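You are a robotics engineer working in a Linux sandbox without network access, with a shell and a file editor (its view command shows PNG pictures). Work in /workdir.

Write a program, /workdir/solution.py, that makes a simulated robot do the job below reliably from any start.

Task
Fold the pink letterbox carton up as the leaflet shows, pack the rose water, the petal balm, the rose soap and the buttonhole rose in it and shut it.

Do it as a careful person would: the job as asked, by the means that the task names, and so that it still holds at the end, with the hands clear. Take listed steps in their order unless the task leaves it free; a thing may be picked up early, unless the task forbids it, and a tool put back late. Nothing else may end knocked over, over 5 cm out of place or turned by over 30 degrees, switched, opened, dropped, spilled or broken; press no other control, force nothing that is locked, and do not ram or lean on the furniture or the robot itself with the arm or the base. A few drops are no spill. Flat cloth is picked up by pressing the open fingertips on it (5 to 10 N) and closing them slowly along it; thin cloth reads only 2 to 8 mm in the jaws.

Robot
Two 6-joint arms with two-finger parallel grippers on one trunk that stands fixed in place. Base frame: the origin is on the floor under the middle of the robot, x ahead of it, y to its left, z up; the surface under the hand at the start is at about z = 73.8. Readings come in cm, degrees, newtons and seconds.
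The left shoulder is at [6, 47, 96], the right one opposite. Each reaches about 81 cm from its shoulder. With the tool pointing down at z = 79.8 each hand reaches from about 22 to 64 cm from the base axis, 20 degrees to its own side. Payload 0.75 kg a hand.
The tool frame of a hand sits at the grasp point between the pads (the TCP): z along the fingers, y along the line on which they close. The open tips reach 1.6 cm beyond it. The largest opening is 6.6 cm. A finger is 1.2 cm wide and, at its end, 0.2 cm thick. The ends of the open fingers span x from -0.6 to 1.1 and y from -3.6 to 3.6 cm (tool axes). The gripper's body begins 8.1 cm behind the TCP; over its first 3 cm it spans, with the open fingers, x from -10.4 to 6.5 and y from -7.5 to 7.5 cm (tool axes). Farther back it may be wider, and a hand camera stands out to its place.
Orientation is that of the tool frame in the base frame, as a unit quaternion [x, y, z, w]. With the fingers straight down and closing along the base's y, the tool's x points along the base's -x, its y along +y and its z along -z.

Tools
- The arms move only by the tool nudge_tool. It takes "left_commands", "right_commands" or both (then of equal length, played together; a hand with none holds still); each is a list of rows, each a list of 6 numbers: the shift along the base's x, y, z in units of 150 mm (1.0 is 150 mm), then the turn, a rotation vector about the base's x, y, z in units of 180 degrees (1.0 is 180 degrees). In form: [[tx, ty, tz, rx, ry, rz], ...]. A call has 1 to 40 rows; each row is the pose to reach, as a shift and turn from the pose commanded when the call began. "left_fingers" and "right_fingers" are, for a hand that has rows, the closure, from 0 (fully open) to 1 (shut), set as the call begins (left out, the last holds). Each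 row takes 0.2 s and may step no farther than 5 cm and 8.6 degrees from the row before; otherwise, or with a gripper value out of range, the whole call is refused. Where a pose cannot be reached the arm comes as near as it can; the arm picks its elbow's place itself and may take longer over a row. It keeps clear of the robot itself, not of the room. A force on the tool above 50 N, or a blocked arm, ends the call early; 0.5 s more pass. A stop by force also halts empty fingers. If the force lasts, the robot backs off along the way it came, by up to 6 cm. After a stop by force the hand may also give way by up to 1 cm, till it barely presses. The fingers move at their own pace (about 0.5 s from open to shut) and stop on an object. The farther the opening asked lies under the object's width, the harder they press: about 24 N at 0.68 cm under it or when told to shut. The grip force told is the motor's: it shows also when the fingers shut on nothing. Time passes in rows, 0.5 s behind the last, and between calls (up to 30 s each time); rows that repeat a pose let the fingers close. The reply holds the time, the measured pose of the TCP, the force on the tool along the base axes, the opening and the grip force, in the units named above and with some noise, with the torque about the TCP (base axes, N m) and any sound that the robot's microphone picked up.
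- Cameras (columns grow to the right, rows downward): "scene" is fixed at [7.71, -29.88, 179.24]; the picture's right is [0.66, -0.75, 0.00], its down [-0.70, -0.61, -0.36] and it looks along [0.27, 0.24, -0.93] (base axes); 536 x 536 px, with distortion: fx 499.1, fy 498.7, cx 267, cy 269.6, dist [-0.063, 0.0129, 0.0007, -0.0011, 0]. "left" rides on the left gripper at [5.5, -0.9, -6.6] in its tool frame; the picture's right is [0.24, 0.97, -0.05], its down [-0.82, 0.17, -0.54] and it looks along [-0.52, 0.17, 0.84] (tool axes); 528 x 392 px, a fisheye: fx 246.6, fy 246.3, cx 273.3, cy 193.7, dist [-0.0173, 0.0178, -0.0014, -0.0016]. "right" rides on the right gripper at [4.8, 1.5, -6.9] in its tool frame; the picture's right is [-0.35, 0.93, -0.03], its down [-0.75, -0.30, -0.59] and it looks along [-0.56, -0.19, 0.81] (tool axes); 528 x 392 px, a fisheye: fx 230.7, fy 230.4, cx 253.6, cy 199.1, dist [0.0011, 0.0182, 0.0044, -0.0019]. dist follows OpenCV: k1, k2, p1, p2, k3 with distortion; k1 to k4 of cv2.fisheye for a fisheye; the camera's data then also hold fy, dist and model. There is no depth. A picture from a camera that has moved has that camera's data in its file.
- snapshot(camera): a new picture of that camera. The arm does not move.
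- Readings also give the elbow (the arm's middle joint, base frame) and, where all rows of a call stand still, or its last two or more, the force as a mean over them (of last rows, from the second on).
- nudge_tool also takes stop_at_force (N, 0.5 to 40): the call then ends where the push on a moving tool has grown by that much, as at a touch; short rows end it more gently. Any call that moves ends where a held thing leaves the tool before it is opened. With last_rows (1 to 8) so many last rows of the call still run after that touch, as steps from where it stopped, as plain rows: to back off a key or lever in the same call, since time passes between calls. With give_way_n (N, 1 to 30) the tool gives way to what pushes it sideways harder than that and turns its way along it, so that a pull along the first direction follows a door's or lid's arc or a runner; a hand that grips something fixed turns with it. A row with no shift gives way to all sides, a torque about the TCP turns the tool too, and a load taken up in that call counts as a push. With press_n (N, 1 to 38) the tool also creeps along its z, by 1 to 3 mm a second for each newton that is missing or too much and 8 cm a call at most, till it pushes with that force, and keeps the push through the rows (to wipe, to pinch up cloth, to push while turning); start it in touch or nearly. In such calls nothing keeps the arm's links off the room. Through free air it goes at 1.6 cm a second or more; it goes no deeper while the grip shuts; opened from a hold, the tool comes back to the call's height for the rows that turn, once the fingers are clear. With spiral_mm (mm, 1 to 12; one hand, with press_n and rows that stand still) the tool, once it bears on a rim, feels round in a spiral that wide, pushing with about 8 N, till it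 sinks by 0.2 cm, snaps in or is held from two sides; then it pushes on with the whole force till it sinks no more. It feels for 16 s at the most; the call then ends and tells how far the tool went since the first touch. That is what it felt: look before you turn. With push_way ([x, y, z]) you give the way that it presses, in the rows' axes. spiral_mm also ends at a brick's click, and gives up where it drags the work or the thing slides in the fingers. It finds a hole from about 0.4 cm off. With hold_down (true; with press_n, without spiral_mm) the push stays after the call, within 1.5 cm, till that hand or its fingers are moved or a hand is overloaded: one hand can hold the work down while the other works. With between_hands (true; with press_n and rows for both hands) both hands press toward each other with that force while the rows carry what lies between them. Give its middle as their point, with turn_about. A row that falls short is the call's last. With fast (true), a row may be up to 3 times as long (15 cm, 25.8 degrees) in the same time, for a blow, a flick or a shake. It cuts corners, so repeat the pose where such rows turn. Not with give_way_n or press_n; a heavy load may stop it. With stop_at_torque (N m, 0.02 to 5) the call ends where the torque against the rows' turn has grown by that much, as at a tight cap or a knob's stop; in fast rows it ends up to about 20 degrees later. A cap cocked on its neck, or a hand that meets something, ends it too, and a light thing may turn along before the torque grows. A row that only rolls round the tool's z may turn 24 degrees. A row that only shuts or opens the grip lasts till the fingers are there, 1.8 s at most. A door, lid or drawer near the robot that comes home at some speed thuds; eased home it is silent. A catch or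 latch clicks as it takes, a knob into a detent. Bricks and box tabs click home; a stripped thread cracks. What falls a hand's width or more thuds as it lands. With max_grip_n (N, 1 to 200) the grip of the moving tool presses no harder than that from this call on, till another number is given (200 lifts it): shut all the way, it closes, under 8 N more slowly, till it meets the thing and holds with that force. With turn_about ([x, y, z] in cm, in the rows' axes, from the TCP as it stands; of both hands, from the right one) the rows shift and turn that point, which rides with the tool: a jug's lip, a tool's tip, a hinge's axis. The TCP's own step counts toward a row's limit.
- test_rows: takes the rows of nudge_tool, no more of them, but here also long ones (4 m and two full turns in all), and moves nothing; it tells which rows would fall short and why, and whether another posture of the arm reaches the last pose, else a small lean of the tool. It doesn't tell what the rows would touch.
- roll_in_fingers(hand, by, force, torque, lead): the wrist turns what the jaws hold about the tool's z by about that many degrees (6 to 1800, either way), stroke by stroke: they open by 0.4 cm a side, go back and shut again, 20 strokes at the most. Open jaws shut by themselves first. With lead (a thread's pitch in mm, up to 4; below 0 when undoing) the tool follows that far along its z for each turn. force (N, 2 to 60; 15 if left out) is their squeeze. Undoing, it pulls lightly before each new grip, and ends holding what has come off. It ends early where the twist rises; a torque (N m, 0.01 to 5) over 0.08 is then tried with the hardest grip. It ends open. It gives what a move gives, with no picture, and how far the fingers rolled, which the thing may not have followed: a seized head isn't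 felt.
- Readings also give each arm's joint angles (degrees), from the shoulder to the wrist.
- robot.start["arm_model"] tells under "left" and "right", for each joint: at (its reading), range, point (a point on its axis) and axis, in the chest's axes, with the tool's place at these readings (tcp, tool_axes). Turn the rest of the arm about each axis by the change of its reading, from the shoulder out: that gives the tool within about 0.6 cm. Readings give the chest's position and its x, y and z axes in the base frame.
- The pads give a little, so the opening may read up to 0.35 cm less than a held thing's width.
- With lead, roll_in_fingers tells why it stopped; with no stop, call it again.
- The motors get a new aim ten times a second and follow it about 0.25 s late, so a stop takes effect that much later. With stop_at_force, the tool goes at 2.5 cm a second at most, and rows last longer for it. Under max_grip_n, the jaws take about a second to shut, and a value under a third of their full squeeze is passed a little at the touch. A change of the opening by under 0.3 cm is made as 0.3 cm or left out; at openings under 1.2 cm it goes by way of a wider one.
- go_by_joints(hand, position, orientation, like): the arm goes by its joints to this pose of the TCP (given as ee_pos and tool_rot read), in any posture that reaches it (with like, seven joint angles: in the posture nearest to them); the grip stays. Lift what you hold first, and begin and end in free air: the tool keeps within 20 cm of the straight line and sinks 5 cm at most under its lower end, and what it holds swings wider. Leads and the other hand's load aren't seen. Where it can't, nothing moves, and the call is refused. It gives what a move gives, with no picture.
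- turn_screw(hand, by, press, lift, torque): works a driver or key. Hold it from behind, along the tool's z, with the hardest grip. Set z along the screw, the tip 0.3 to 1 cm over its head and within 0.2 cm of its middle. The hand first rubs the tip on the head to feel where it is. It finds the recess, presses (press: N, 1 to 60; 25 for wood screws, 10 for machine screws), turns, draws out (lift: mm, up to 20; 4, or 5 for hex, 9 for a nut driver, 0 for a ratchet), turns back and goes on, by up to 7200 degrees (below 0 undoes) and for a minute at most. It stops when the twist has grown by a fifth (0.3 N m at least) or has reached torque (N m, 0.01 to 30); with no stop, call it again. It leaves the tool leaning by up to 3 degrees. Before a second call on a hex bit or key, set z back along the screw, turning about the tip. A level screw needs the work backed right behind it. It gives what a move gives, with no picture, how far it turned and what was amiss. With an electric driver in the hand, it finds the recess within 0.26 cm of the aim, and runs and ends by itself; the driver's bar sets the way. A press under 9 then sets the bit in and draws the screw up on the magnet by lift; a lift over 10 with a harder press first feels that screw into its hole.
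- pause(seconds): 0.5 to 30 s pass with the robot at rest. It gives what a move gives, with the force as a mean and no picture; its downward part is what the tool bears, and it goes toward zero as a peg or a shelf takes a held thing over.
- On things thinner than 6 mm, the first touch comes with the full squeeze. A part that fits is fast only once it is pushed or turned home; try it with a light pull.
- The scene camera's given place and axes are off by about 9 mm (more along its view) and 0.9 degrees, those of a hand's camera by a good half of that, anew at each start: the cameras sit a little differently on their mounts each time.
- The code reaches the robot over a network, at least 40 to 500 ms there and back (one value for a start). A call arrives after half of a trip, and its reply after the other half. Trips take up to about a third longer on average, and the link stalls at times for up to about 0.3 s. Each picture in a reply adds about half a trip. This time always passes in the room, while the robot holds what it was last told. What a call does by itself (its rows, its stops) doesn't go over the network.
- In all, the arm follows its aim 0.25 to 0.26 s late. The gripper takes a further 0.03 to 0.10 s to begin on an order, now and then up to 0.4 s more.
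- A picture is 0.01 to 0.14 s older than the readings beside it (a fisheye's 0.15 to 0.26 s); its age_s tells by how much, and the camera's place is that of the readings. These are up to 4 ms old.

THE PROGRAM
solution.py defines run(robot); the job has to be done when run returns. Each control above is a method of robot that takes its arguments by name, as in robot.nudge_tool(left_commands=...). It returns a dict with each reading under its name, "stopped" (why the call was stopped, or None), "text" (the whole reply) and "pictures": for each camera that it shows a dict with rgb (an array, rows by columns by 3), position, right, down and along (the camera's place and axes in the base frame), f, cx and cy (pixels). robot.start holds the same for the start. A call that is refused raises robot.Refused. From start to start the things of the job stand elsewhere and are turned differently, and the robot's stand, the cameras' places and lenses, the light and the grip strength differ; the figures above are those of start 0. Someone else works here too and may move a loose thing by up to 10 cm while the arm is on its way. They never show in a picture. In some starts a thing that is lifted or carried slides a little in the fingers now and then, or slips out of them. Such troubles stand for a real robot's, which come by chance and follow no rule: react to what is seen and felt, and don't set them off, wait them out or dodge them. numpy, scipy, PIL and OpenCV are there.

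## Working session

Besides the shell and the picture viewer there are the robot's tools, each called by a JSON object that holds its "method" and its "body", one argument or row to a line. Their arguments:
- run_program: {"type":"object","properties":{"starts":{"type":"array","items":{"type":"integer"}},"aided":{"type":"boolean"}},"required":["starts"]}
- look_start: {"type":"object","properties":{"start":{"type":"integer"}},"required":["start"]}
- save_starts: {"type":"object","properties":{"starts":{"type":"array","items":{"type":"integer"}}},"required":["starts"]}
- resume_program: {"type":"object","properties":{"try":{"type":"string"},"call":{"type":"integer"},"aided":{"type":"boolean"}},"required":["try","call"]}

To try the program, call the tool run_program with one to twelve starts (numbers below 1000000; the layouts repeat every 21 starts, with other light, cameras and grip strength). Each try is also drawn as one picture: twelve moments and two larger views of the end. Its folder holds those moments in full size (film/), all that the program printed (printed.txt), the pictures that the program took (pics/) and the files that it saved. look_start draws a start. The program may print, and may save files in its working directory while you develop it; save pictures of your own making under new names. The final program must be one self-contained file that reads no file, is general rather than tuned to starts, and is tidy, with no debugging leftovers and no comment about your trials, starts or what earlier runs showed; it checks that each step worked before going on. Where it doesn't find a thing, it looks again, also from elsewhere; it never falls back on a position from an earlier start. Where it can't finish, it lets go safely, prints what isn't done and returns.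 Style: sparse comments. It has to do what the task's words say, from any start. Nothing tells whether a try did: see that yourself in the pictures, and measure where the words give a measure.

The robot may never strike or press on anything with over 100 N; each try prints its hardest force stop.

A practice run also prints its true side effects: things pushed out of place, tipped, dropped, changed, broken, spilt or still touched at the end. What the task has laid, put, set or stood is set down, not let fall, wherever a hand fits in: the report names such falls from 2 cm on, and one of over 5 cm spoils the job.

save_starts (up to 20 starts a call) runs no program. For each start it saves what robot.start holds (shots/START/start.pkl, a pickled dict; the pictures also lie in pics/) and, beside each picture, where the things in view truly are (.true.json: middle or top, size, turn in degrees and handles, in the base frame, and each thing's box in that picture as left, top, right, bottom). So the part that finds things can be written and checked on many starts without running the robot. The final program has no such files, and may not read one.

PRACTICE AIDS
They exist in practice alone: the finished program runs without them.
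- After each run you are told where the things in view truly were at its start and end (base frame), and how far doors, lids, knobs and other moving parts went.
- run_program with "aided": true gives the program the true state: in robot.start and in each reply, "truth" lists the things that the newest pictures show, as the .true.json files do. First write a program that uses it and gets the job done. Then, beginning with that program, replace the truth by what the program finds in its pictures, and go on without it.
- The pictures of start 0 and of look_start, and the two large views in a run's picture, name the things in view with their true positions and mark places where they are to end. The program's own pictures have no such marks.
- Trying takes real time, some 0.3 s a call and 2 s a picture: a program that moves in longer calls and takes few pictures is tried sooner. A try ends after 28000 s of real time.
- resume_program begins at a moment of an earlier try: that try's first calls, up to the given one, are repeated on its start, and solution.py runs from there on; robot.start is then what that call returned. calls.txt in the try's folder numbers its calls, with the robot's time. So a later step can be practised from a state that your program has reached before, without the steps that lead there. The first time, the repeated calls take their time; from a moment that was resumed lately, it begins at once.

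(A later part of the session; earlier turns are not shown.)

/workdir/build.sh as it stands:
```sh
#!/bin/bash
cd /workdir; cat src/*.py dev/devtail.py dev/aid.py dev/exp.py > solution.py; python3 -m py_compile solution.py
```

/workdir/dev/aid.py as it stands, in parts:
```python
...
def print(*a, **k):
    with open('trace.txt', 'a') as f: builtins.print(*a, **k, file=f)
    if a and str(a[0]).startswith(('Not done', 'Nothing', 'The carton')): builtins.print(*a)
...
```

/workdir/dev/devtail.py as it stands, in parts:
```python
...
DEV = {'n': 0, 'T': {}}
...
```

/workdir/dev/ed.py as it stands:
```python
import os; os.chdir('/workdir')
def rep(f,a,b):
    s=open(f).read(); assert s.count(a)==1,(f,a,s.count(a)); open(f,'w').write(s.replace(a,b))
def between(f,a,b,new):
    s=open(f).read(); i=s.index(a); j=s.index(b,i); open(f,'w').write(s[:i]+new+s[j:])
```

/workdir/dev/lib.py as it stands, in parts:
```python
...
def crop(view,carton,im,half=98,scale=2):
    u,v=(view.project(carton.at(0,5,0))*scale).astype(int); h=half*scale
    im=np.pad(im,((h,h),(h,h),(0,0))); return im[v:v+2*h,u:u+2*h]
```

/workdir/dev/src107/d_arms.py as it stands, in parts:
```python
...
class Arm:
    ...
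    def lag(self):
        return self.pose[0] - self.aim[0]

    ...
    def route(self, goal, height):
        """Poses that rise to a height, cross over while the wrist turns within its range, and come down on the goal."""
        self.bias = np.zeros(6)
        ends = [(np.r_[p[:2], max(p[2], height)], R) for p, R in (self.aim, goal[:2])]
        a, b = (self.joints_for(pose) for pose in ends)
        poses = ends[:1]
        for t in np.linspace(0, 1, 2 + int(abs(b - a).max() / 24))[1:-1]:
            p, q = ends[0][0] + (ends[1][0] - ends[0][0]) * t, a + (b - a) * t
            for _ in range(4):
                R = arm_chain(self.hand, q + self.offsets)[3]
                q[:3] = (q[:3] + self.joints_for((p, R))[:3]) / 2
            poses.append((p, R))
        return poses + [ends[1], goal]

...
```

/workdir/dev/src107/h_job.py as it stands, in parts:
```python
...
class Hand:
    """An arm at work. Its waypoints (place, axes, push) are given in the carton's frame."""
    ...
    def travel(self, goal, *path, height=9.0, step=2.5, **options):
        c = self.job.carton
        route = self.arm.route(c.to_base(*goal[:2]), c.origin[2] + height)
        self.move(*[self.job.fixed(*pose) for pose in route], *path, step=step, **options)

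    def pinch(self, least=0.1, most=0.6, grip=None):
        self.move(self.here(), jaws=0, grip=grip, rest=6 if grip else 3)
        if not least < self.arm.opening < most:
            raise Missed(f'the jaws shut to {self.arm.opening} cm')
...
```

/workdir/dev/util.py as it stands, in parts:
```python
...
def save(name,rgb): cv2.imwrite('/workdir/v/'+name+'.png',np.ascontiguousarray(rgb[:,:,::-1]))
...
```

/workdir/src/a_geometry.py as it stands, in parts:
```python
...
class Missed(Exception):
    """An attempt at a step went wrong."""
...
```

```bash
cd /workdir && python3 - <<'E'
from PIL import Image
import glob
d='runs/112_start4208/pics/'
W=Image.new('RGB',(528*2+392,392))
W.paste(Image.open(sorted(glob.glob(d+'*left.png'))[-1]),(0,0))
W.paste(Image.open(sorted(glob.glob(d+'*right.png'))[-1]),(528,0))
W.paste(Image.open('runs/107_start4208/pics/285_scene.png').crop((230,240,430,440)).resize((392,392),Image.LANCZOS),(1056,0))
W.save('v/p112.png')
E
grep -n -A42 '^def track' src/f_track.py
```

```text
85:def track(views, trust, before, outcomes, moved):
86-    """The carton as the pictures show it. It may have moved that far; the outcomes list likely angles of the creases just worked."""
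87-    def state(c):
88-        return vec(*c.origin[:2], c.yaw, *c.angles.values(), *np.zeros(6))
89-
90-    def shape(x):
91-        return Carton((*x[:2], before.origin[2]), x[2], dict(zip(NAMES[1:], x[3:])))
92-
93-    def score(x, coarse=1):
94-        carton = shape(x)
95-        odd = 0.05 * np.minimum(abs(x - new), abs(x - old) + 15).sum() + 1.5 * (x[-6:] ** 2) @ [3, 3, 1, 1, 1, 1]
96-        for names, (low, high) in LIMITS.items():
97-            angle = sum(carton.angles[name] for name in names)
98-            odd += 10 * max(0, low - angle, angle - high)
99-        return sum(w * sight.support(carton, coarse, offset) for w, sight, offset in zip(trust, sights, x[-6:].reshape(3, 2))) - odd
100-
101-    def ways(name):
102-        """Steps that turn a panel with, and without, the one that hangs on it."""
103-        children = [axis[child] for child in worked if PANELS[child][0] == name and PANELS[child][2] == PANELS[name][2]]
104-        return [axis[name] * {'back': 1.5, 'lid': 1.5, 'front': 2.5}.get(name, 4)] + [4 * (axis[name] - child) for child in children]
105-
106-    def climb(x, steps, coarse):
107-        best = score(x, coarse)
108-        for step in steps:
109-            for way in (step, -step):
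110-                while (value := score(x + way, coarse)) > best:
111-                    x, best = x + way, value
112-        return x
113-
114-    sights, worked = [Sight(view) for view in views], [name for name in NAMES if name in outcomes[0]]
115-    old, new = state(before), state(before.folded(outcomes[0]))
116-    steps = np.eye(len(old))
117-    axis = dict(zip(NAMES[1:], steps[3:]))
118-    place, bends, fits = [0.25 * steps[0], 0.25 * steps[1], 0.8 * steps[2]], [step for name in worked for step in ways(name)], []
119-    for x in [state(before.folded(outcomes[0] | outcome)) for outcome in outcomes] + [old] * bool(worked):
120-        x = max((climb(start, place, 1) for start in (x, state(sights[0].search(shape(x), moved)))), key=score)
121-        fits.append(climb(x, 2 * (bends + place), 1))
122-        for name in worked:
123-            now, ends = x @ axis[name], (old @ axis[name], new @ axis[name])
124-            x = max([x] + [x + axis[name] * (a - now) for a in np.arange(min(ends) - 12, max(ends) + 25, 3) if abs(a - now) < 50], key=score)
125-        fits.append(climb(x, 2 * (bends + place), 1))
126-    return shape(climb(max(fits, key=score), [step / n for n in (2, 4) for step in [*place, *2 * steps[-6:], *bends, *place]], 0))
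127-
```

View /workdir/v/p112.png

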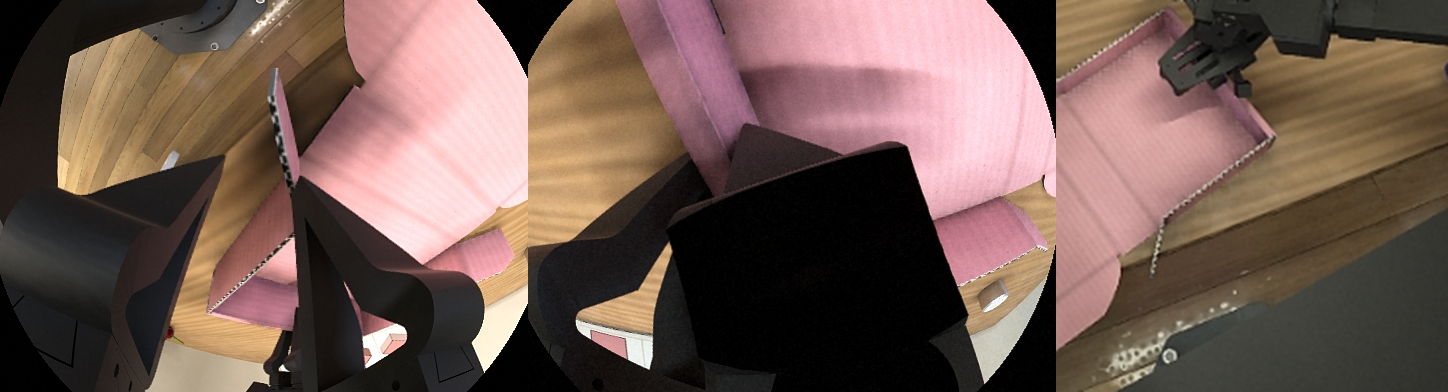

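```bash
cd /workdir && export OMP_NUM_THREADS=1 OPENBLAS_NUM_THREADS=1 && python3 - <<'E'
import sys; sys.path.insert(0,'dev')
from ed import *
rep('src/d_arms.py','return poses + [ends[1], goal]','return poses + 3 * ends[1:] + [goal]')
rep('src/d_arms.py','cross over while the wrist turns within its range, and come down on the goal.','cross over while the wrist turns within its range, wait for the arm and come down on the goal.')
rep('src/h_job.py','''*path, step=step, **options)

    def pinch''','''*path, step=step, **options)
        if self.arm.lag[2] > 2.2:
            raise Missed('the hand has come down on something')

    def pinch''')
E
grep -n 'travel(' src/*.py | cut -c1-150 | grep -v 'i_fold\|j_pack'; cat > dev/exp.py <<'E'
run = full_run
_tv = Hand.travel
def _travel(self, *a, **k):
    try: _tv(self, *a, **k)
    finally:
        if self.arm.lag[2] > 1.0: print('LAG', DEV['n'], DEV.get('what'), self.arm.lag.round(1))
Hand.travel = _travel
_ap = approach
def approach(job, name, goal, dragged):
    r = _ap(job, name, goal, dragged)
    if name == ROSE: print('GRIP', DEV['n'], r[1], dragged, 'over', round(r[2][:, 2] @ vec(cos(job.gifts[name][1]), sin(job.gifts[name][1]), 0), 2), 'roll', r[2][2, 1].round(2))
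    return r
E
./build.sh
```

```text
src/h_job.py:35:    def travel(self, goal, *path, height=9.0, step=2.5, **options):
src/h_job.py:64:        self.travel(tip_at(point + 2.5 * UP, R), jaws=OPEN)
src/h_job.py:74:        self.travel(self.job.tip((x, -7.8, 7)), jaws=3.5)
src/h_job.py:91:                self.travel(self.job.fixed(*parked(self.name)), height=18, step=4, jaws=OPEN)
src/h_job.py:167:                    hand.travel(self.fixed(*parked(hand.name, x, y)), step=4)
src/k_shut.py:23:        hand.travel(job.tip((0, 35, 10), -40), job.tip((0, 32, 2.5), -48), under_lid(8, 13), height=13, step=1.5, jaws=0)
src/k_shut.py:52:        fore.travel(at(-11, 4), at(-8.6, 4), step=1.5, jaws=0)
src/k_shut.py:54:            rear.travel(at(24, 8, -70), height=12)
```

{"method": "run_program", "body": {
  "starts": [4205,4208,6305,6326,6301,6307,6320,6313]
}}

```text
start 4205: the program ran to its end; ended at 1357 s after 523 calls; force stops 0; side effects: none; picture: runs/113_start4205/film.png
truly, at the start (base frame, cm): pink letterbox carton middle [46.7, 16.4, 75.1], turned -176.0 degrees; rose water middle [43.8, 45.6, 76.3], turned -16.0 degrees; pink letterbox carton inside top [46.7, 16.2, 75.2], turned -176.0 degrees; petal balm middle [42.4, -26.8, 76.2], turned 101.0 degrees; rose soap middle [34.4, 42.5, 76.1], turned -104.0 degrees; buttonhole rose middle [68.0, -11.1, 77.6], turned -90.0 degrees; pink letterbox carton right lid wing middle [36.5, -5.8, 75.1], turned to 0.0 degrees (shut 90.0, open 0.0); pink letterbox carton right back ear middle [34.7, 4.8, 75.1], turned to 0.0 degrees (shut 90.0, open 0.0); pink letterbox carton lid middle [48.2, -4.7, 75.1], turned to 0.0 degrees (shut 90.0, open 0.0); pink letterbox carton back wall middle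 [47.4, 5.6, 75.1], turned to -0.0 degrees (shut 90.0, open 0.0); pink letterbox carton right side middle [33.9, 15.5, 75.1], turned to 0.0 degrees (shut 90.0, open 0.0); pink letterbox carton lid flap middle [48.9, -14.5, 75.1], turned to 0.0 degrees (shut 90.0, open 0.0); pink letterbox carton right front ear middle [33.1, 26.2, 75.1], turned to -0.0 degrees (shut 90.0, open 0.0); pink letterbox carton left lid wing middle [59.9, -4.2, 75.1], turned to 0.0 degrees (shut 90.0, open 0.0); pink letterbox carton inner wall middle [45.5, 33.1, 75.1], turned to -0.0 degrees (shut 90.0, open 0.0); pink letterbox carton left back ear middle [60.2, 6.6, 75.1], turned to 0.0 degrees (shut 90.0, open 0.0)
truly, at the end (base frame, cm): pink letterbox carton middle [43.4, -0.2, 75.1], turned 172.0 degrees; pink letterbox carton wall top middle [44.6, 7.6, 80.4], turned to 91.1 degrees (shut 90.0, open 0.0); pink letterbox carton front wall middle [44.6, 7.9, 77.8], turned to 89.5 degrees (shut 90.0, open 0.0); pink letterbox carton inner wall middle [44.5, 7.2, 77.8], turned to 88.2 degrees (shut 90.0, open 0.0); pink letterbox carton lid flap middle [44.5, 6.8, 77.8], turned to 86.3 degrees (shut 90.0, open 0.0); pink letterbox carton back wall middle [42.2, -8.3, 77.8], turned to 87.7 degrees (shut 90.0, open 0.0); pink letterbox carton lid middle [43.3, -0.9, 80.2], turned to 93.5 degrees (shut 90.0, open 0.0); pink letterbox carton left side middle [53.5, -1.7, 77.8], turned to 89.6 degrees (shut 90.0, open 0.0); pink letterbox carton right lid wing middle [33.9, 0.8, 78.2], turned to 93.2 degrees (shut 90.0, open 0.0); pink letterbox carton right side middle [33.4, 1.3, 77.8], turned to 89.6 degrees (shut 90.0, open 0.0); leaflet middle [82.5, 18.4, 88.2], turned -96.0 degrees
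truly, parts that move: pink letterbox carton right lid wing turns from 90 (shut) to 0 (open) degrees: 0 at the start, 0 to 161.7 on the way, 93.2 at the end; pink letterbox carton right back ear turns from 90 (shut) to 0 (open) degrees: 0 at the start, -71.9 to 155.9 on the way, 89.4 at the end; pink letterbox carton lid turns from 90 (shut) to 0 (open) degrees: 0 at the start, 0 to 93.5 on the way, 93.5 at the end; pink letterbox carton back wall turns from 90 (shut) to 0 (open) degrees: -0 at the start, -0.3 to 89.4 on the way, 87.7 at the end; pink letterbox carton right side turns from 90 (shut) to 0 (open) degrees: 0 at the start, 0 to 158.9 on the way, 89.6 at the end; pink letterbox carton lid flap turns from 90 (shut) to 0 (open) degrees: 0 at the start, -16.3 to 121.1 on the way, 86.3 at the end; pink letterbox carton right front ear turns from 90 (shut) to 0 (open) degrees: -0 at the start, -64.8 to 147.8 on the way, 89.6 at the end; pink letterbox carton left lid wing turns from 90 (shut) to 0 (open) degrees: 0 at the start, 0 to 166.9 on the way, 96.4 at the end
The carton is folded, packed and shut.

start 4208: the program ran to its end; ended at 765 s after 394 calls; force stops 0; side effects: none; picture: runs/113_start4208/film.png
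truly, at the start (base frame, cm): pink letterbox carton middle [44.7, -16.4, 75.0], turned 42.0 degrees; rose water middle [30.3, -37.9, 76.1], turned -108.0 degrees; pink letterbox carton inside top [44.6, -16.2, 75.1], turned 42.0 degrees; petal balm middle [71.2, 18.6, 76.1], turned -24.0 degrees; rose soap middle [54.5, 38.4, 76.0], turned 159.0 degrees; buttonhole rose middle [41.5, -48.6, 77.4], turned -125.0 degrees; pink letterbox carton right lid wing middle [39.1, 7.5, 75.0], turned to 0.0 degrees (shut 90.0, open 0.0); pink letterbox carton lid middle [30.6, -0.7, 75.0], turned to -0.0 degrees (shut 90.0, open 0.0); pink letterbox carton lid flap middle [24.0, 6.7, 75.0], turned to -0.0 degrees (shut 90.0, open 0.0); pink letterbox carton right back ear middle [47.0, 0.2, 75.0], turned to 0.0 degrees (shut 90.0, open 0.0); pink letterbox carton back wall middle [37.5, -8.3, 75.0], turned to -0.0 degrees (shut 90.0, open 0.0); pink letterbox carton left side middle [35.2, -24.9, 75.0], turned to 0.0 degrees (shut 90.0, open 0.0); pink letterbox carton left lid wing middle [21.6, -8.3, 75.0], turned to 0.0 degrees (shut 90.0, open 0.0); pink letterbox carton left back ear middle [28.0, -16.9, 75.0], turned to 0.0 degrees (shut 90.0, open 0.0); pink letterbox carton left front ear middle [42.4, -32.9, 75.0], turned to -0.0 degrees (shut 90.0, open 0.0); pink letterbox carton right side middle [54.2, -7.8, 75.0], turned to -0.0 degrees (shut 90.0, open 0.0)
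truly, at the end (base frame, cm): pink letterbox carton middle [43.8, -1.4, 75.0], turned 6.0 degrees; rose water middle [30.3, -37.9, 76.1], turned -108.0 degrees; pink letterbox carton inside top [43.7, -1.2, 75.1], turned 6.0 degrees; petal balm middle [71.2, 18.6, 76.1], turned -24.0 degrees; rose soap middle [54.5, 38.4, 76.0], turned 159.0 degrees; buttonhole rose middle [41.5, -48.6, 77.4], turned -125.0 degrees; pink letterbox carton wall top middle [44.6, -9.2, 80.3], turned to 87.0 degrees (shut 90.0, open 0.0); pink letterbox carton front wall middle [44.7, -9.5, 77.6], turned to 89.5 degrees (shut 90.0, open 0.0); pink letterbox carton inner wall middle [44.6, -8.8, 77.7], turned to 92.3 degrees (shut 90.0, open 0.0); pink letterbox carton left side middle [33.7, -2.5, 77.6], turned to 91.4 degrees (shut 90.0, open 0.0); pink letterbox carton left back ear middle [29.9, 5.5, 77.7], turned to -78.6 degrees (shut 90.0, open 0.0); pink letterbox carton right side middle [53.8, -0.3, 77.6], turned to 90.3 degrees (shut 90.0, open 0.0); pink letterbox carton back wall middle [42.5, 9.4, 75.0], turned to 0.1 degrees (shut 90.0, open 0.0); pink letterbox carton left lid wing middle [29.7, 18.6, 75.0], turned to 0.1 degrees (shut 90.0, open 0.0); pink letterbox carton right back ear middle [54.5, 10.0, 77.6], turned to -37.5 degrees (shut 90.0, open 0.0); pink letterbox carton lid middle [41.4, 19.6, 75.0], turned to -0.1 degrees (shut 90.0, open 0.0)
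truly, parts that move: pink letterbox carton right lid wing turns from 90 (shut) to 0 (open) degrees: 0 at the start, 0 to 0.1 on the way, 0.1 at the end; pink letterbox carton lid turns from 90 (shut) to 0 (open) degrees: -0 at the start, -0.2 to 0.1 on the way, -0.1 at the end; pink letterbox carton lid flap turns from 90 (shut) to 0 (open) degrees: -0 at the start, -0 to -0 on the way, 0 at the end; pink letterbox carton right back ear turns from 90 (shut) to 0 (open) degrees: 0 at the start, -69.1 to 0.3 on the way, -37.5 at the end; pink letterbox carton back wall turns from 90 (shut) to 0 (open) degrees: -0 at the start, -0.2 to 0.5 on the way, 0.1 at the end; pink letterbox carton left side turns from 90 (shut) to 0 (open) degrees: 0 at the start, 0 to 159.6 on the way, 91.4 at the end; pink letterbox carton left lid wing turns from 90 (shut) to 0 (open) degrees: 0 at the start, 0 to 0.1 on the way, 0.1 at the end; pink letterbox carton left back ear turns from 90 (shut) to 0 (open) degrees: 0 at the start, -140 to 1.1 on the way, -78.6 at the end
Not done: folding the carton, packing the gifts, shutting the lid (could not fold a back ear in).

start 6305: the program ran to its end; ended at 1032 s after 456 calls; force stops 0; side effects: none; picture: runs/113_start6305/film.png
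truly, at the start (base frame, cm): pink letterbox carton middle [46.7, 16.4, 75.1], turned -176.0 degrees; rose water middle [43.8, 45.6, 76.3], turned -16.0 degrees; pink letterbox carton inside top [46.7, 16.2, 75.2], turned -176.0 degrees; petal balm middle [42.4, -26.8, 76.2], turned 101.0 degrees; rose soap middle [34.4, 42.5, 76.1], turned -104.0 degrees; buttonhole rose middle [68.0, -11.1, 77.6], turned -90.0 degrees; pink letterbox carton right lid wing middle [36.5, -5.8, 75.1], turned to 0.0 degrees (shut 90.0, open 0.0); pink letterbox carton right back ear middle [34.7, 4.8, 75.1], turned to 0.0 degrees (shut 90.0, open 0.0); pink letterbox carton lid middle [48.2, -4.7, 75.1], turned to 0.0 degrees (shut 90.0, open 0.0); pink letterbox carton back wall middle [47.4, 5.6, 75.1], turned to -0.0 degrees (shut 90.0, open 0.0); pink letterbox carton lid flap middle [48.9, -14.5, 75.1], turned to 0.0 degrees (shut 90.0, open 0.0); pink letterbox carton right side middle [33.9, 15.5, 75.1], turned to 0.0 degrees (shut 90.0, open 0.0); pink letterbox carton right front ear middle [33.1, 26.2, 75.1], turned to -0.0 degrees (shut 90.0, open 0.0); pink letterbox carton left lid wing middle [59.9, -4.2, 75.1], turned to 0.0 degrees (shut 90.0, open 0.0); pink letterbox carton front wall middle [45.9, 27.2, 75.1], turned to -0.0 degrees (shut 90.0, open 0.0); pink letterbox carton wall top middle [45.7, 30.2, 75.1], turned to -0.0 degrees (shut 90.0, open 0.0)
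truly, at the end (base frame, cm): pink letterbox carton wall top middle [44.4, 8.7, 80.4], turned to 92.0 degrees (shut 90.0, open 0.0); pink letterbox carton front wall middle [44.5, 9.0, 77.8], turned to 89.5 degrees (shut 90.0, open 0.0); pink letterbox carton inner wall middle [44.4, 8.3, 77.8], turned to 87.2 degrees (shut 90.0, open 0.0); pink letterbox carton lid flap middle [44.3, 7.9, 77.6], turned to 85.3 degrees (shut 90.0, open 0.0); pink letterbox carton back wall middle [41.9, -7.2, 77.8], turned to 87.8 degrees (shut 90.0, open 0.0); pink letterbox carton lid middle [43.1, 0.2, 80.1], turned to 94.4 degrees (shut 90.0, open 0.0); pink letterbox carton left side middle [53.2, -0.6, 77.8], turned to 89.6 degrees (shut 90.0, open 0.0); pink letterbox carton right lid wing middle [33.7, 2.0, 78.0], turned to 95.0 degrees (shut 90.0, open 0.0); pink letterbox carton right side middle [33.2, 2.5, 77.8], turned to 89.7 degrees (shut 90.0, open 0.0); leaflet middle [82.5, 18.4, 88.2], turned -96.0 degrees
truly, parts that move: pink letterbox carton right lid wing turns from 90 (shut) to 0 (open) degrees: 0 at the start, 0 to 165.3 on the way, 95 at the end; pink letterbox carton right back ear turns from 90 (shut) to 0 (open) degrees: 0 at the start, -71.9 to 162.5 on the way, 89.6 at the end; pink letterbox carton lid turns from 90 (shut) to 0 (open) degrees: 0 at the start, 0 to 94.4 on the way, 94.4 at the end; pink letterbox carton back wall turns from 90 (shut) to 0 (open) degrees: -0 at the start, -0.1 to 89.3 on the way, 87.8 at the end; pink letterbox carton lid flap turns from 90 (shut) to 0 (open) degrees: 0 at the start, -16.5 to 121.1 on the way, 85.3 at the end; pink letterbox carton right side turns from 90 (shut) to 0 (open) degrees: 0 at the start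, 0 to 158.9 on the way, 89.7 at the end; pink letterbox carton right front ear turns from 90 (shut) to 0 (open) degrees: -0 at the start, -65.4 to 146.7 on the way, 89.6 at the end; pink letterbox carton left lid wing turns from 90 (shut) to 0 (open) degrees: 0 at the start, 0 to 169.1 on the way, 97.2 at the end
The carton is folded, packed and shut.

start 6326: the program ran to its end; ended at 1124 s after 469 calls; force stops 0; side effects: none; picture: runs/113_start6326/film.png
truly, at the start (base frame, cm): pink letterbox carton middle [46.7, 16.4, 75.1], turned -176.0 degrees; rose water middle [43.8, 45.6, 76.3], turned -16.0 degrees; pink letterbox carton inside top [46.7, 16.2, 75.2], turned -176.0 degrees; petal balm middle [42.4, -26.8, 76.2], turned 101.0 degrees; rose soap middle [34.4, 42.5, 76.1], turned -104.0 degrees; buttonhole rose middle [68.0, -11.1, 77.6], turned -90.0 degrees; pink letterbox carton inner wall middle [45.5, 33.1, 75.1], turned to -0.0 degrees (shut 90.0, open 0.0); pink letterbox carton wall top middle [45.7, 30.2, 75.1], turned to -0.0 degrees (shut 90.0, open 0.0); pink letterbox carton front wall middle [45.9, 27.2, 75.1], turned to -0.0 degrees (shut 90.0, open 0.0); pink letterbox carton right front ear middle [33.1, 26.2, 75.1], turned to -0.0 degrees (shut 90.0, open 0.0); pink letterbox carton right lid wing middle [36.5, -5.8, 75.1], turned to 0.0 degrees (shut 90.0, open 0.0); pink letterbox carton right back ear middle [34.7, 4.8, 75.1], turned to 0.0 degrees (shut 90.0, open 0.0); pink letterbox carton left front ear middle [58.7, 28.1, 75.1], turned to -0.0 degrees (shut 90.0, open 0.0); pink letterbox carton right side middle [33.9, 15.5, 75.1], turned to 0.0 degrees (shut 90.0, open 0.0); pink letterbox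 carton lid middle [48.2, -4.7, 75.1], turned to 0.0 degrees (shut 90.0, open 0.0); pink letterbox carton back wall middle [47.4, 5.6, 75.1], turned to -0.0 degrees (shut 90.0, open 0.0)
truly, at the end (base frame, cm): pink letterbox carton middle [43.5, -0.7, 75.1], turned 170.0 degrees; pink letterbox carton wall top middle [45.0, 7.0, 80.4], turned to 91.5 degrees (shut 90.0, open 0.0); pink letterbox carton front wall middle [45.0, 7.3, 77.8], turned to 89.5 degrees (shut 90.0, open 0.0); pink letterbox carton lid flap middle [44.8, 6.2, 78.1], turned to 86.9 degrees (shut 90.0, open 0.0); pink letterbox carton inner wall middle [44.9, 6.6, 77.8], turned to 87.7 degrees (shut 90.0, open 0.0); pink letterbox carton back wall middle [42.0, -8.9, 77.8], turned to 87.7 degrees (shut 90.0, open 0.0); pink letterbox carton lid middle [43.4, -1.4, 80.3], turned to 92.8 degrees (shut 90.0, open 0.0); pink letterbox carton right lid wing middle [34.1, 0.6, 78.3], turned to 95.9 degrees (shut 90.0, open 0.0); pink letterbox carton left side middle [53.5, -2.6, 77.8], turned to 89.6 degrees (shut 90.0, open 0.0); pink letterbox carton right side middle [33.5, 1.1, 77.8], turned to 89.7 degrees (shut 90.0, open 0.0); leaflet middle [82.5, 18.4, 88.2], turned -96.0 degrees
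truly, parts that move: pink letterbox carton inner wall turns from 90 (shut) to 0 (open) degrees: -0 at the start, -0 to 109.6 on the way, 87.7 at the end; pink letterbox carton wall top turns from 90 (shut) to 0 (open) degrees: -0 at the start, -0 to 98.2 on the way, 91.5 at the end; pink letterbox carton front wall turns from 90 (shut) to 0 (open) degrees: -0 at the start, -0 to 90.5 on the way, 89.5 at the end; pink letterbox carton right front ear turns from 90 (shut) to 0 (open) degrees: -0 at the start, -67.6 to 148 on the way, 89.6 at the end; pink letterbox carton right lid wing turns from 90 (shut) to 0 (open) degrees: 0 at the start, -0.2 to 166.9 on the way, 95.9 at the end; pink letterbox carton right back ear turns from 90 (shut) to 0 (open) degrees: 0 at the start, -74 to 155 on the way, 89.5 at the end; pink letterbox carton left front ear turns from 90 (shut) to 0 (open) degrees: -0 at the start, -62.3 to 151.3 on the way, 89.6 at the end; pink letterbox carton right side turns from 90 (shut) to 0 (open) degrees: 0 at the start, 0 to 159.6 on the way, 89.7 at the end
The carton is folded, packed and shut.

start 6301: the program ran to its end; ended at 1202 s after 522 calls; force stops 0; side effects: none; picture: runs/113_start6301/film.png
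truly, at the start (base frame, cm): pink letterbox carton middle [42.7, 27.4, 74.7], turned 154.0 degrees; rose water middle [31.5, 52.7, 75.8], turned 176.0 degrees; pink letterbox carton inside top [42.6, 27.3, 74.9], turned 154.0 degrees; petal balm middle [36.4, -21.4, 75.9], turned 84.0 degrees; rose soap middle [39.7, 62.1, 75.7], turned -145.0 degrees; buttonhole rose middle [59.8, -15.8, 76.8], turned -38.0 degrees; pink letterbox carton lid flap middle [29.0, -0.4, 74.7], turned to 0.0 degrees (shut 90.0, open 0.0); pink letterbox carton lid middle [33.4, 8.5, 74.7], turned to 0.0 degrees (shut 90.0, open 0.0); pink letterbox carton right lid wing middle [22.7, 13.3, 74.7], turned to 0.0 degrees (shut 90.0, open 0.0); pink letterbox carton left lid wing middle [43.8, 3.0, 74.7], turned to 0.0 degrees (shut 90.0, open 0.0); pink letterbox carton back wall middle [37.9, 17.7, 74.7], turned to -0.0 degrees (shut 90.0, open 0.0); pink letterbox carton right back ear middle [26.4, 23.4, 74.7], turned to 0.0 degrees (shut 90.0, open 0.0); pink letterbox carton left back ear middle [49.4, 12.1, 74.7], turned to 0.0 degrees (shut 90.0, open 0.0); pink letterbox carton right front ear middle [35.9, 42.7, 74.7], turned to -0.0 degrees (shut 90.0, open 0.0); pink letterbox carton right side middle [31.1, 33.1, 74.7], turned to 0.0 degrees (shut 90.0, open 0.0); pink letterbox carton front wall middle [47.4, 37.2, 74.7], turned to -0.0 degrees (shut 90.0, open 0.0)
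truly, at the end (base frame, cm): pink letterbox carton wall top middle [44.3, 8.1, 80.0], turned to 90.8 degrees (shut 90.0, open 0.0); pink letterbox carton front wall middle [44.4, 8.4, 77.4], turned to 89.5 degrees (shut 90.0, open 0.0); pink letterbox carton inner wall middle [44.3, 7.7, 77.4], turned to 88.4 degrees (shut 90.0, open 0.0); pink letterbox carton lid flap middle [44.2, 7.2, 77.5], turned to 86.2 degrees (shut 90.0, open 0.0); pink letterbox carton lid middle [43.0, -0.4, 79.9], turned to 93.6 degrees (shut 90.0, open 0.0); pink letterbox carton back wall middle [41.9, -7.9, 77.4], turned to 87.7 degrees (shut 90.0, open 0.0); pink letterbox carton right lid wing middle [33.5, 1.3, 77.8], turned to 91.2 degrees (shut 90.0, open 0.0); pink letterbox carton left side middle [53.2, -1.2, 77.4], turned to 89.6 degrees (shut 90.0, open 0.0); pink letterbox carton right side middle [33.1, 1.8, 77.4], turned to 89.6 degrees (shut 90.0, open 0.0); leaflet middle [74.0, 17.8, 87.9], turned -80.0 degrees
truly, parts that move: pink letterbox carton lid flap turns from 90 (shut) to 0 (open) degrees: 0 at the start, -17.2 to 120.8 on the way, 86.2 at the end; pink letterbox carton lid turns from 90 (shut) to 0 (open) degrees: 0 at the start, -0.2 to 93.6 on the way, 93.6 at the end; pink letterbox carton right lid wing turns from 90 (shut) to 0 (open) degrees: 0 at the start, 0 to 158.9 on the way, 91.2 at the end; pink letterbox carton left lid wing turns from 90 (shut) to 0 (open) degrees: 0 at the start, 0 to 159.9 on the way, 92.1 at the end; pink letterbox carton back wall turns from 90 (shut) to 0 (open) degrees: -0 at the start, -0.1 to 89.9 on the way, 87.7 at the end; pink letterbox carton right back ear turns from 90 (shut) to 0 (open) degrees: 0 at the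 start, -74 to 160 on the way, 89.7 at the end; pink letterbox carton left back ear turns from 90 (shut) to 0 (open) degrees: 0 at the start, -67.3 to 168.6 on the way, 94.1 at the end; pink letterbox carton right front ear turns from 90 (shut) to 0 (open) degrees: -0 at the start, -67.8 to 149.2 on the way, 89.6 at the end
The carton is folded, packed and shut.

start 6307: the program ran to its end; ended at 1264 s after 513 calls; force stops 0; side effects: none; picture: runs/113_start6307/film.png
truly, at the start (base frame, cm): pink letterbox carton middle [40.9, -14.8, 74.7], turned -11.0 degrees; rose water middle [56.4, 27.9, 75.8], turned 93.0 degrees; pink letterbox carton inside top [40.9, -14.6, 74.8], turned -11.0 degrees; petal balm middle [33.7, 30.3, 75.8], turned 159.0 degrees; rose soap middle [31.5, -52.2, 75.7], turned -176.0 degrees; buttonhole rose middle [54.8, -52.4, 77.1], turned -68.0 degrees; pink letterbox carton left back ear middle [30.3, -1.8, 74.7], turned to 0.0 degrees (shut 90.0, open 0.0); pink letterbox carton wall top middle [38.3, -28.4, 74.7], turned to -0.0 degrees (shut 90.0, open 0.0); pink letterbox carton inner wall middle [37.8, -31.2, 74.7], turned to -0.0 degrees (shut 90.0, open 0.0); pink letterbox carton front wall middle [38.9, -25.4, 74.7], turned to -0.0 degrees (shut 90.0, open 0.0); pink letterbox carton left lid wing middle [33.4, 8.5, 74.7], turned to 0.0 degrees (shut 90.0, open 0.0); pink letterbox carton right front ear middle [51.5, -27.7, 74.7], turned to -0.0 degrees (shut 90.0, open 0.0); pink letterbox carton left side middle [28.3, -12.4, 74.7], turned to 0.0 degrees (shut 90.0, open 0.0); pink letterbox carton back wall middle [42.9, -4.1, 74.7], turned to -0.0 degrees (shut 90.0, open 0.0); pink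 letterbox carton left front ear middle [26.3, -23.0, 74.7], turned to -0.0 degrees (shut 90.0, open 0.0); pink letterbox carton lid middle [44.8, 6.0, 74.7], turned to 0.0 degrees (shut 90.0, open 0.0)
truly, at the end (base frame, cm): pink letterbox carton wall top middle [43.9, -7.1, 80.0], turned to 91.6 degrees (shut 90.0, open 0.0); pink letterbox carton front wall middle [44.0, -7.5, 77.4], turned to 89.5 degrees (shut 90.0, open 0.0); pink letterbox carton inner wall middle [43.8, -6.7, 77.4], turned to 87.6 degrees (shut 90.0, open 0.0); pink letterbox carton lid flap middle [43.8, -6.3, 77.4], turned to 86.4 degrees (shut 90.0, open 0.0); pink letterbox carton back wall middle [41.3, 8.8, 77.4], turned to 88.0 degrees (shut 90.0, open 0.0); pink letterbox carton lid middle [42.5, 1.3, 79.8], turned to 93.5 degrees (shut 90.0, open 0.0); pink letterbox carton left lid wing middle [33.1, -0.5, 77.7], turned to 93.2 degrees (shut 90.0, open 0.0); pink letterbox carton right side middle [52.7, 2.3, 77.4], turned to 89.6 degrees (shut 90.0, open 0.0); pink letterbox carton left side middle [32.6, -1.0, 77.4], turned to 89.7 degrees (shut 90.0, open 0.0); leaflet middle [75.0, -20.1, 87.8], turned -101.0 degrees
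truly, parts that move: pink letterbox carton left back ear turns from 90 (shut) to 0 (open) degrees: 0 at the start, -73 to 160.3 on the way, 92.3 at the end; pink letterbox carton wall top turns from 90 (shut) to 0 (open) degrees: -0 at the start, -0 to 95.8 on the way, 91.6 at the end; pink letterbox carton inner wall turns from 90 (shut) to 0 (open) degrees: -0 at the start, -0 to 105.5 on the way, 87.6 at the end; pink letterbox carton front wall turns from 90 (shut) to 0 (open) degrees: -0 at the start, -0 to 90.7 on the way, 89.5 at the end; pink letterbox carton left lid wing turns from 90 (shut) to 0 (open) degrees: 0 at the start, 0 to 161.6 on the way, 93.2 at the end; pink letterbox carton right front ear turns from 90 (shut) to 0 (open) degrees: -0 at the start, -61.8 to 147.2 on the way, 89.6 at the end; pink letterbox carton left side turns from 90 (shut) to 0 (open) degrees: 0 at the start, 0 to 159.3 on the way, 89.7 at the end; pink letterbox carton back wall turns from 90 (shut) to 0 (open) degrees: -0 at the start, -0.1 to 90.5 on the way, 88 at the end
The carton is folded, packed and shut.

start 6320: the program ran to its end; ended at 1104 s after 463 calls; force stops 0; side effects: none; picture: runs/113_start6320/film.png
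truly, at the start (base frame, cm): pink letterbox carton middle [47.3, 12.8, 74.9], turned 165.0 degrees; rose water middle [49.1, -46.4, 76.0], turned -88.0 degrees; pink letterbox carton inside top [47.3, 12.7, 75.0], turned 165.0 degrees; petal balm middle [41.4, 43.8, 76.0], turned 107.0 degrees; rose soap middle [33.9, 29.5, 75.9], turned 63.0 degrees; buttonhole rose middle [57.3, -35.6, 76.6], turned 78.0 degrees; pink letterbox carton right front ear middle [37.7, 26.5, 74.9], turned to -0.0 degrees (shut 90.0, open 0.0); pink letterbox carton right side middle [34.9, 16.1, 74.9], turned to 0.0 degrees (shut 90.0, open 0.0); pink letterbox carton front wall middle [50.1, 23.3, 74.9], turned to -0.0 degrees (shut 90.0, open 0.0); pink letterbox carton wall top middle [50.9, 26.2, 74.9], turned to -0.0 degrees (shut 90.0, open 0.0); pink letterbox carton right back ear middle [32.2, 5.7, 74.9], turned to 0.0 degrees (shut 90.0, open 0.0); pink letterbox carton inner wall middle [51.6, 29.0, 74.9], turned to -0.0 degrees (shut 90.0, open 0.0); pink letterbox carton right lid wing middle [30.5, -4.9, 74.9], turned to 0.0 degrees (shut 90.0, open 0.0); pink letterbox carton back wall middle [44.6, 2.4, 74.9], turned to -0.0 degrees (shut 90.0, open 0.0); pink letterbox carton lid middle [41.9, -7.6, 74.9], turned to 0.0 degrees (shut 90.0, open 0.0); pink letterbox carton lid flap middle [39.4, -17.1, 74.9], turned to 0.0 degrees (shut 90.0, open 0.0)
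truly, at the end (base frame, cm): pink letterbox carton wall top middle [44.2, 7.4, 80.2], turned to 90.8 degrees (shut 90.0, open 0.0); pink letterbox carton front wall middle [44.3, 7.7, 77.6], turned to 89.5 degrees (shut 90.0, open 0.0); pink letterbox carton inner wall middle [44.2, 7.0, 77.6], turned to 88.4 degrees (shut 90.0, open 0.0); pink letterbox carton lid flap middle [44.1, 6.6, 77.7], turned to 86.4 degrees (shut 90.0, open 0.0); pink letterbox carton lid middle [42.5, -1.0, 80.0], turned to 93.4 degrees (shut 90.0, open 0.0); pink letterbox carton back wall middle [41.0, -8.4, 77.6], turned to 87.8 degrees (shut 90.0, open 0.0); pink letterbox carton right lid wing middle [33.2, 1.2, 78.0], turned to 92.1 degrees (shut 90.0, open 0.0); pink letterbox carton left side middle [52.6, -2.3, 77.6], turned to 89.7 degrees (shut 90.0, open 0.0); pink letterbox carton right side middle [32.7, 1.7, 77.6], turned to 89.7 degrees (shut 90.0, open 0.0); leaflet middle [75.9, 4.5, 88.0], turned -89.0 degrees
truly, parts that move: pink letterbox carton right front ear turns from 90 (shut) to 0 (open) degrees: -0 at the start, -67.2 to 149.8 on the way, 89.6 at the end; pink letterbox carton right side turns from 90 (shut) to 0 (open) degrees: 0 at the start, 0 to 159.4 on the way, 89.7 at the end; pink letterbox carton front wall turns from 90 (shut) to 0 (open) degrees: -0 at the start, -0 to 90.5 on the way, 89.5 at the end; pink letterbox carton wall top turns from 90 (shut) to 0 (open) degrees: -0 at the start, -0 to 98.4 on the way, 90.8 at the end; pink letterbox carton right back ear turns from 90 (shut) to 0 (open) degrees: 0 at the start, -73.3 to 159 on the way, 91.5 at the end; pink letterbox carton inner wall turns from 90 (shut) to 0 (open) degrees: -0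 at the start, -0 to 114 on the way, 88.4 at the end; pink letterbox carton right lid wing turns from 90 (shut) to 0 (open) degrees: 0 at the start, 0 to 160 on the way, 92.1 at the end; pink letterbox carton back wall turns from 90 (shut) to 0 (open) degrees: -0 at the start, -0.9 to 90.5 on the way, 87.8 at the end
The carton is folded, packed and shut.

start 6313: the program ran to its end; ended at 1198 s after 539 calls; force stops 0; side effects: none; picture: runs/113_start6313/film.png
truly, at the start (base frame, cm): pink letterbox carton middle [41.9, 3.8, 74.9], turned -169.0 degrees; rose water middle [43.1, -36.2, 76.2], turned -99.0 degrees; pink letterbox carton inside top [41.9, 3.6, 75.1], turned -169.0 degrees; petal balm middle [59.1, 27.6, 76.1], turned 41.0 degrees; rose soap middle [26.5, 28.4, 75.8], turned -141.0 degrees; buttonhole rose middle [57.6, -31.2, 77.6], turned -117.0 degrees; pink letterbox carton right front ear middle [27.3, 11.9, 74.9], turned to -0.0 degrees (shut 90.0, open 0.0); pink letterbox carton wall top middle [39.3, 17.4, 74.9], turned to -0.0 degrees (shut 90.0, open 0.0); pink letterbox carton front wall middle [39.8, 14.4, 74.9], turned to -0.0 degrees (shut 90.0, open 0.0); pink letterbox carton inner wall middle [38.7, 20.3, 74.9], turned to -0.0 degrees (shut 90.0, open 0.0); pink letterbox carton right back ear middle [31.3, -9.2, 74.9], turned to 0.0 degrees (shut 90.0, open 0.0); pink letterbox carton right lid wing middle [34.4, -19.5, 74.9], turned to 0.0 degrees (shut 90.0, open 0.0); pink letterbox carton right side middle [29.3, 1.4, 74.9], turned to 0.0 degrees (shut 90.0, open 0.0); pink letterbox carton back wall middle [43.9, -6.8, 74.9], turned to -0.0 degrees (shut 90.0, open 0.0); pink letterbox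 carton lid middle [45.9, -16.9, 74.9], turned to -0.0 degrees (shut 90.0, open 0.0); pink letterbox carton left front ear middle [52.4, 16.8, 74.9], turned to -0.0 degrees (shut 90.0, open 0.0)
truly, at the end (base frame, cm): pink letterbox carton middle [42.1, 1.2, 74.9], turned 170.0 degrees; pink letterbox carton wall top middle [43.4, 8.9, 80.2], turned to 91.2 degrees (shut 90.0, open 0.0); pink letterbox carton front wall middle [43.5, 9.2, 77.6], turned to 89.5 degrees (shut 90.0, open 0.0); pink letterbox carton inner wall middle [43.4, 8.5, 77.6], turned to 88.0 degrees (shut 90.0, open 0.0); pink letterbox carton lid flap middle [43.3, 8.1, 77.6], turned to 85.9 degrees (shut 90.0, open 0.0); pink letterbox carton lid middle [42.0, 0.5, 80.0], turned to 93.8 degrees (shut 90.0, open 0.0); pink letterbox carton back wall middle [40.8, -7.0, 77.6], turned to 87.7 degrees (shut 90.0, open 0.0); pink letterbox carton left side middle [52.1, -0.5, 77.6], turned to 90.1 degrees (shut 90.0, open 0.0); pink letterbox carton right lid wing middle [32.7, 2.3, 78.0], turned to 95.2 degrees (shut 90.0, open 0.0); pink letterbox carton right side middle [32.1, 2.9, 77.6], turned to 89.6 degrees (shut 90.0, open 0.0); leaflet middle [73.1, 0.6, 88.1], turned -80.0 degrees
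truly, parts that move: pink letterbox carton right front ear turns from 90 (shut) to 0 (open) degrees: -0 at the start, -68 to 148.2 on the way, 89.6 at the end; pink letterbox carton wall top turns from 90 (shut) to 0 (open) degrees: -0 at the start, -0 to 98.4 on the way, 91.2 at the end; pink letterbox carton front wall turns from 90 (shut) to 0 (open) degrees: -0 at the start, -0 to 90.5 on the way, 89.5 at the end; pink letterbox carton inner wall turns from 90 (shut) to 0 (open) degrees: -0 at the start, -0 to 110.2 on the way, 88 at the end; pink letterbox carton right back ear turns from 90 (shut) to 0 (open) degrees: 0 at the start, -73.9 to 150.3 on the way, 89.6 at the end; pink letterbox carton right lid wing turns from 90 (shut) to 0 (open) degrees: 0 at the start, 0 to 165.9 on the way, 95.2 at the end; pink letterbox carton right side turns from 90 (shut) to 0 (open) degrees: 0 at the start, 0 to 159.6 on the way, 89.6 at the end; pink letterbox carton back wall turns from 90 (shut) to 0 (open) degrees: -0 at the start, -0.1 to 90.5 on the way, 87.7 at the end
The carton is folded, packed and shut.
```

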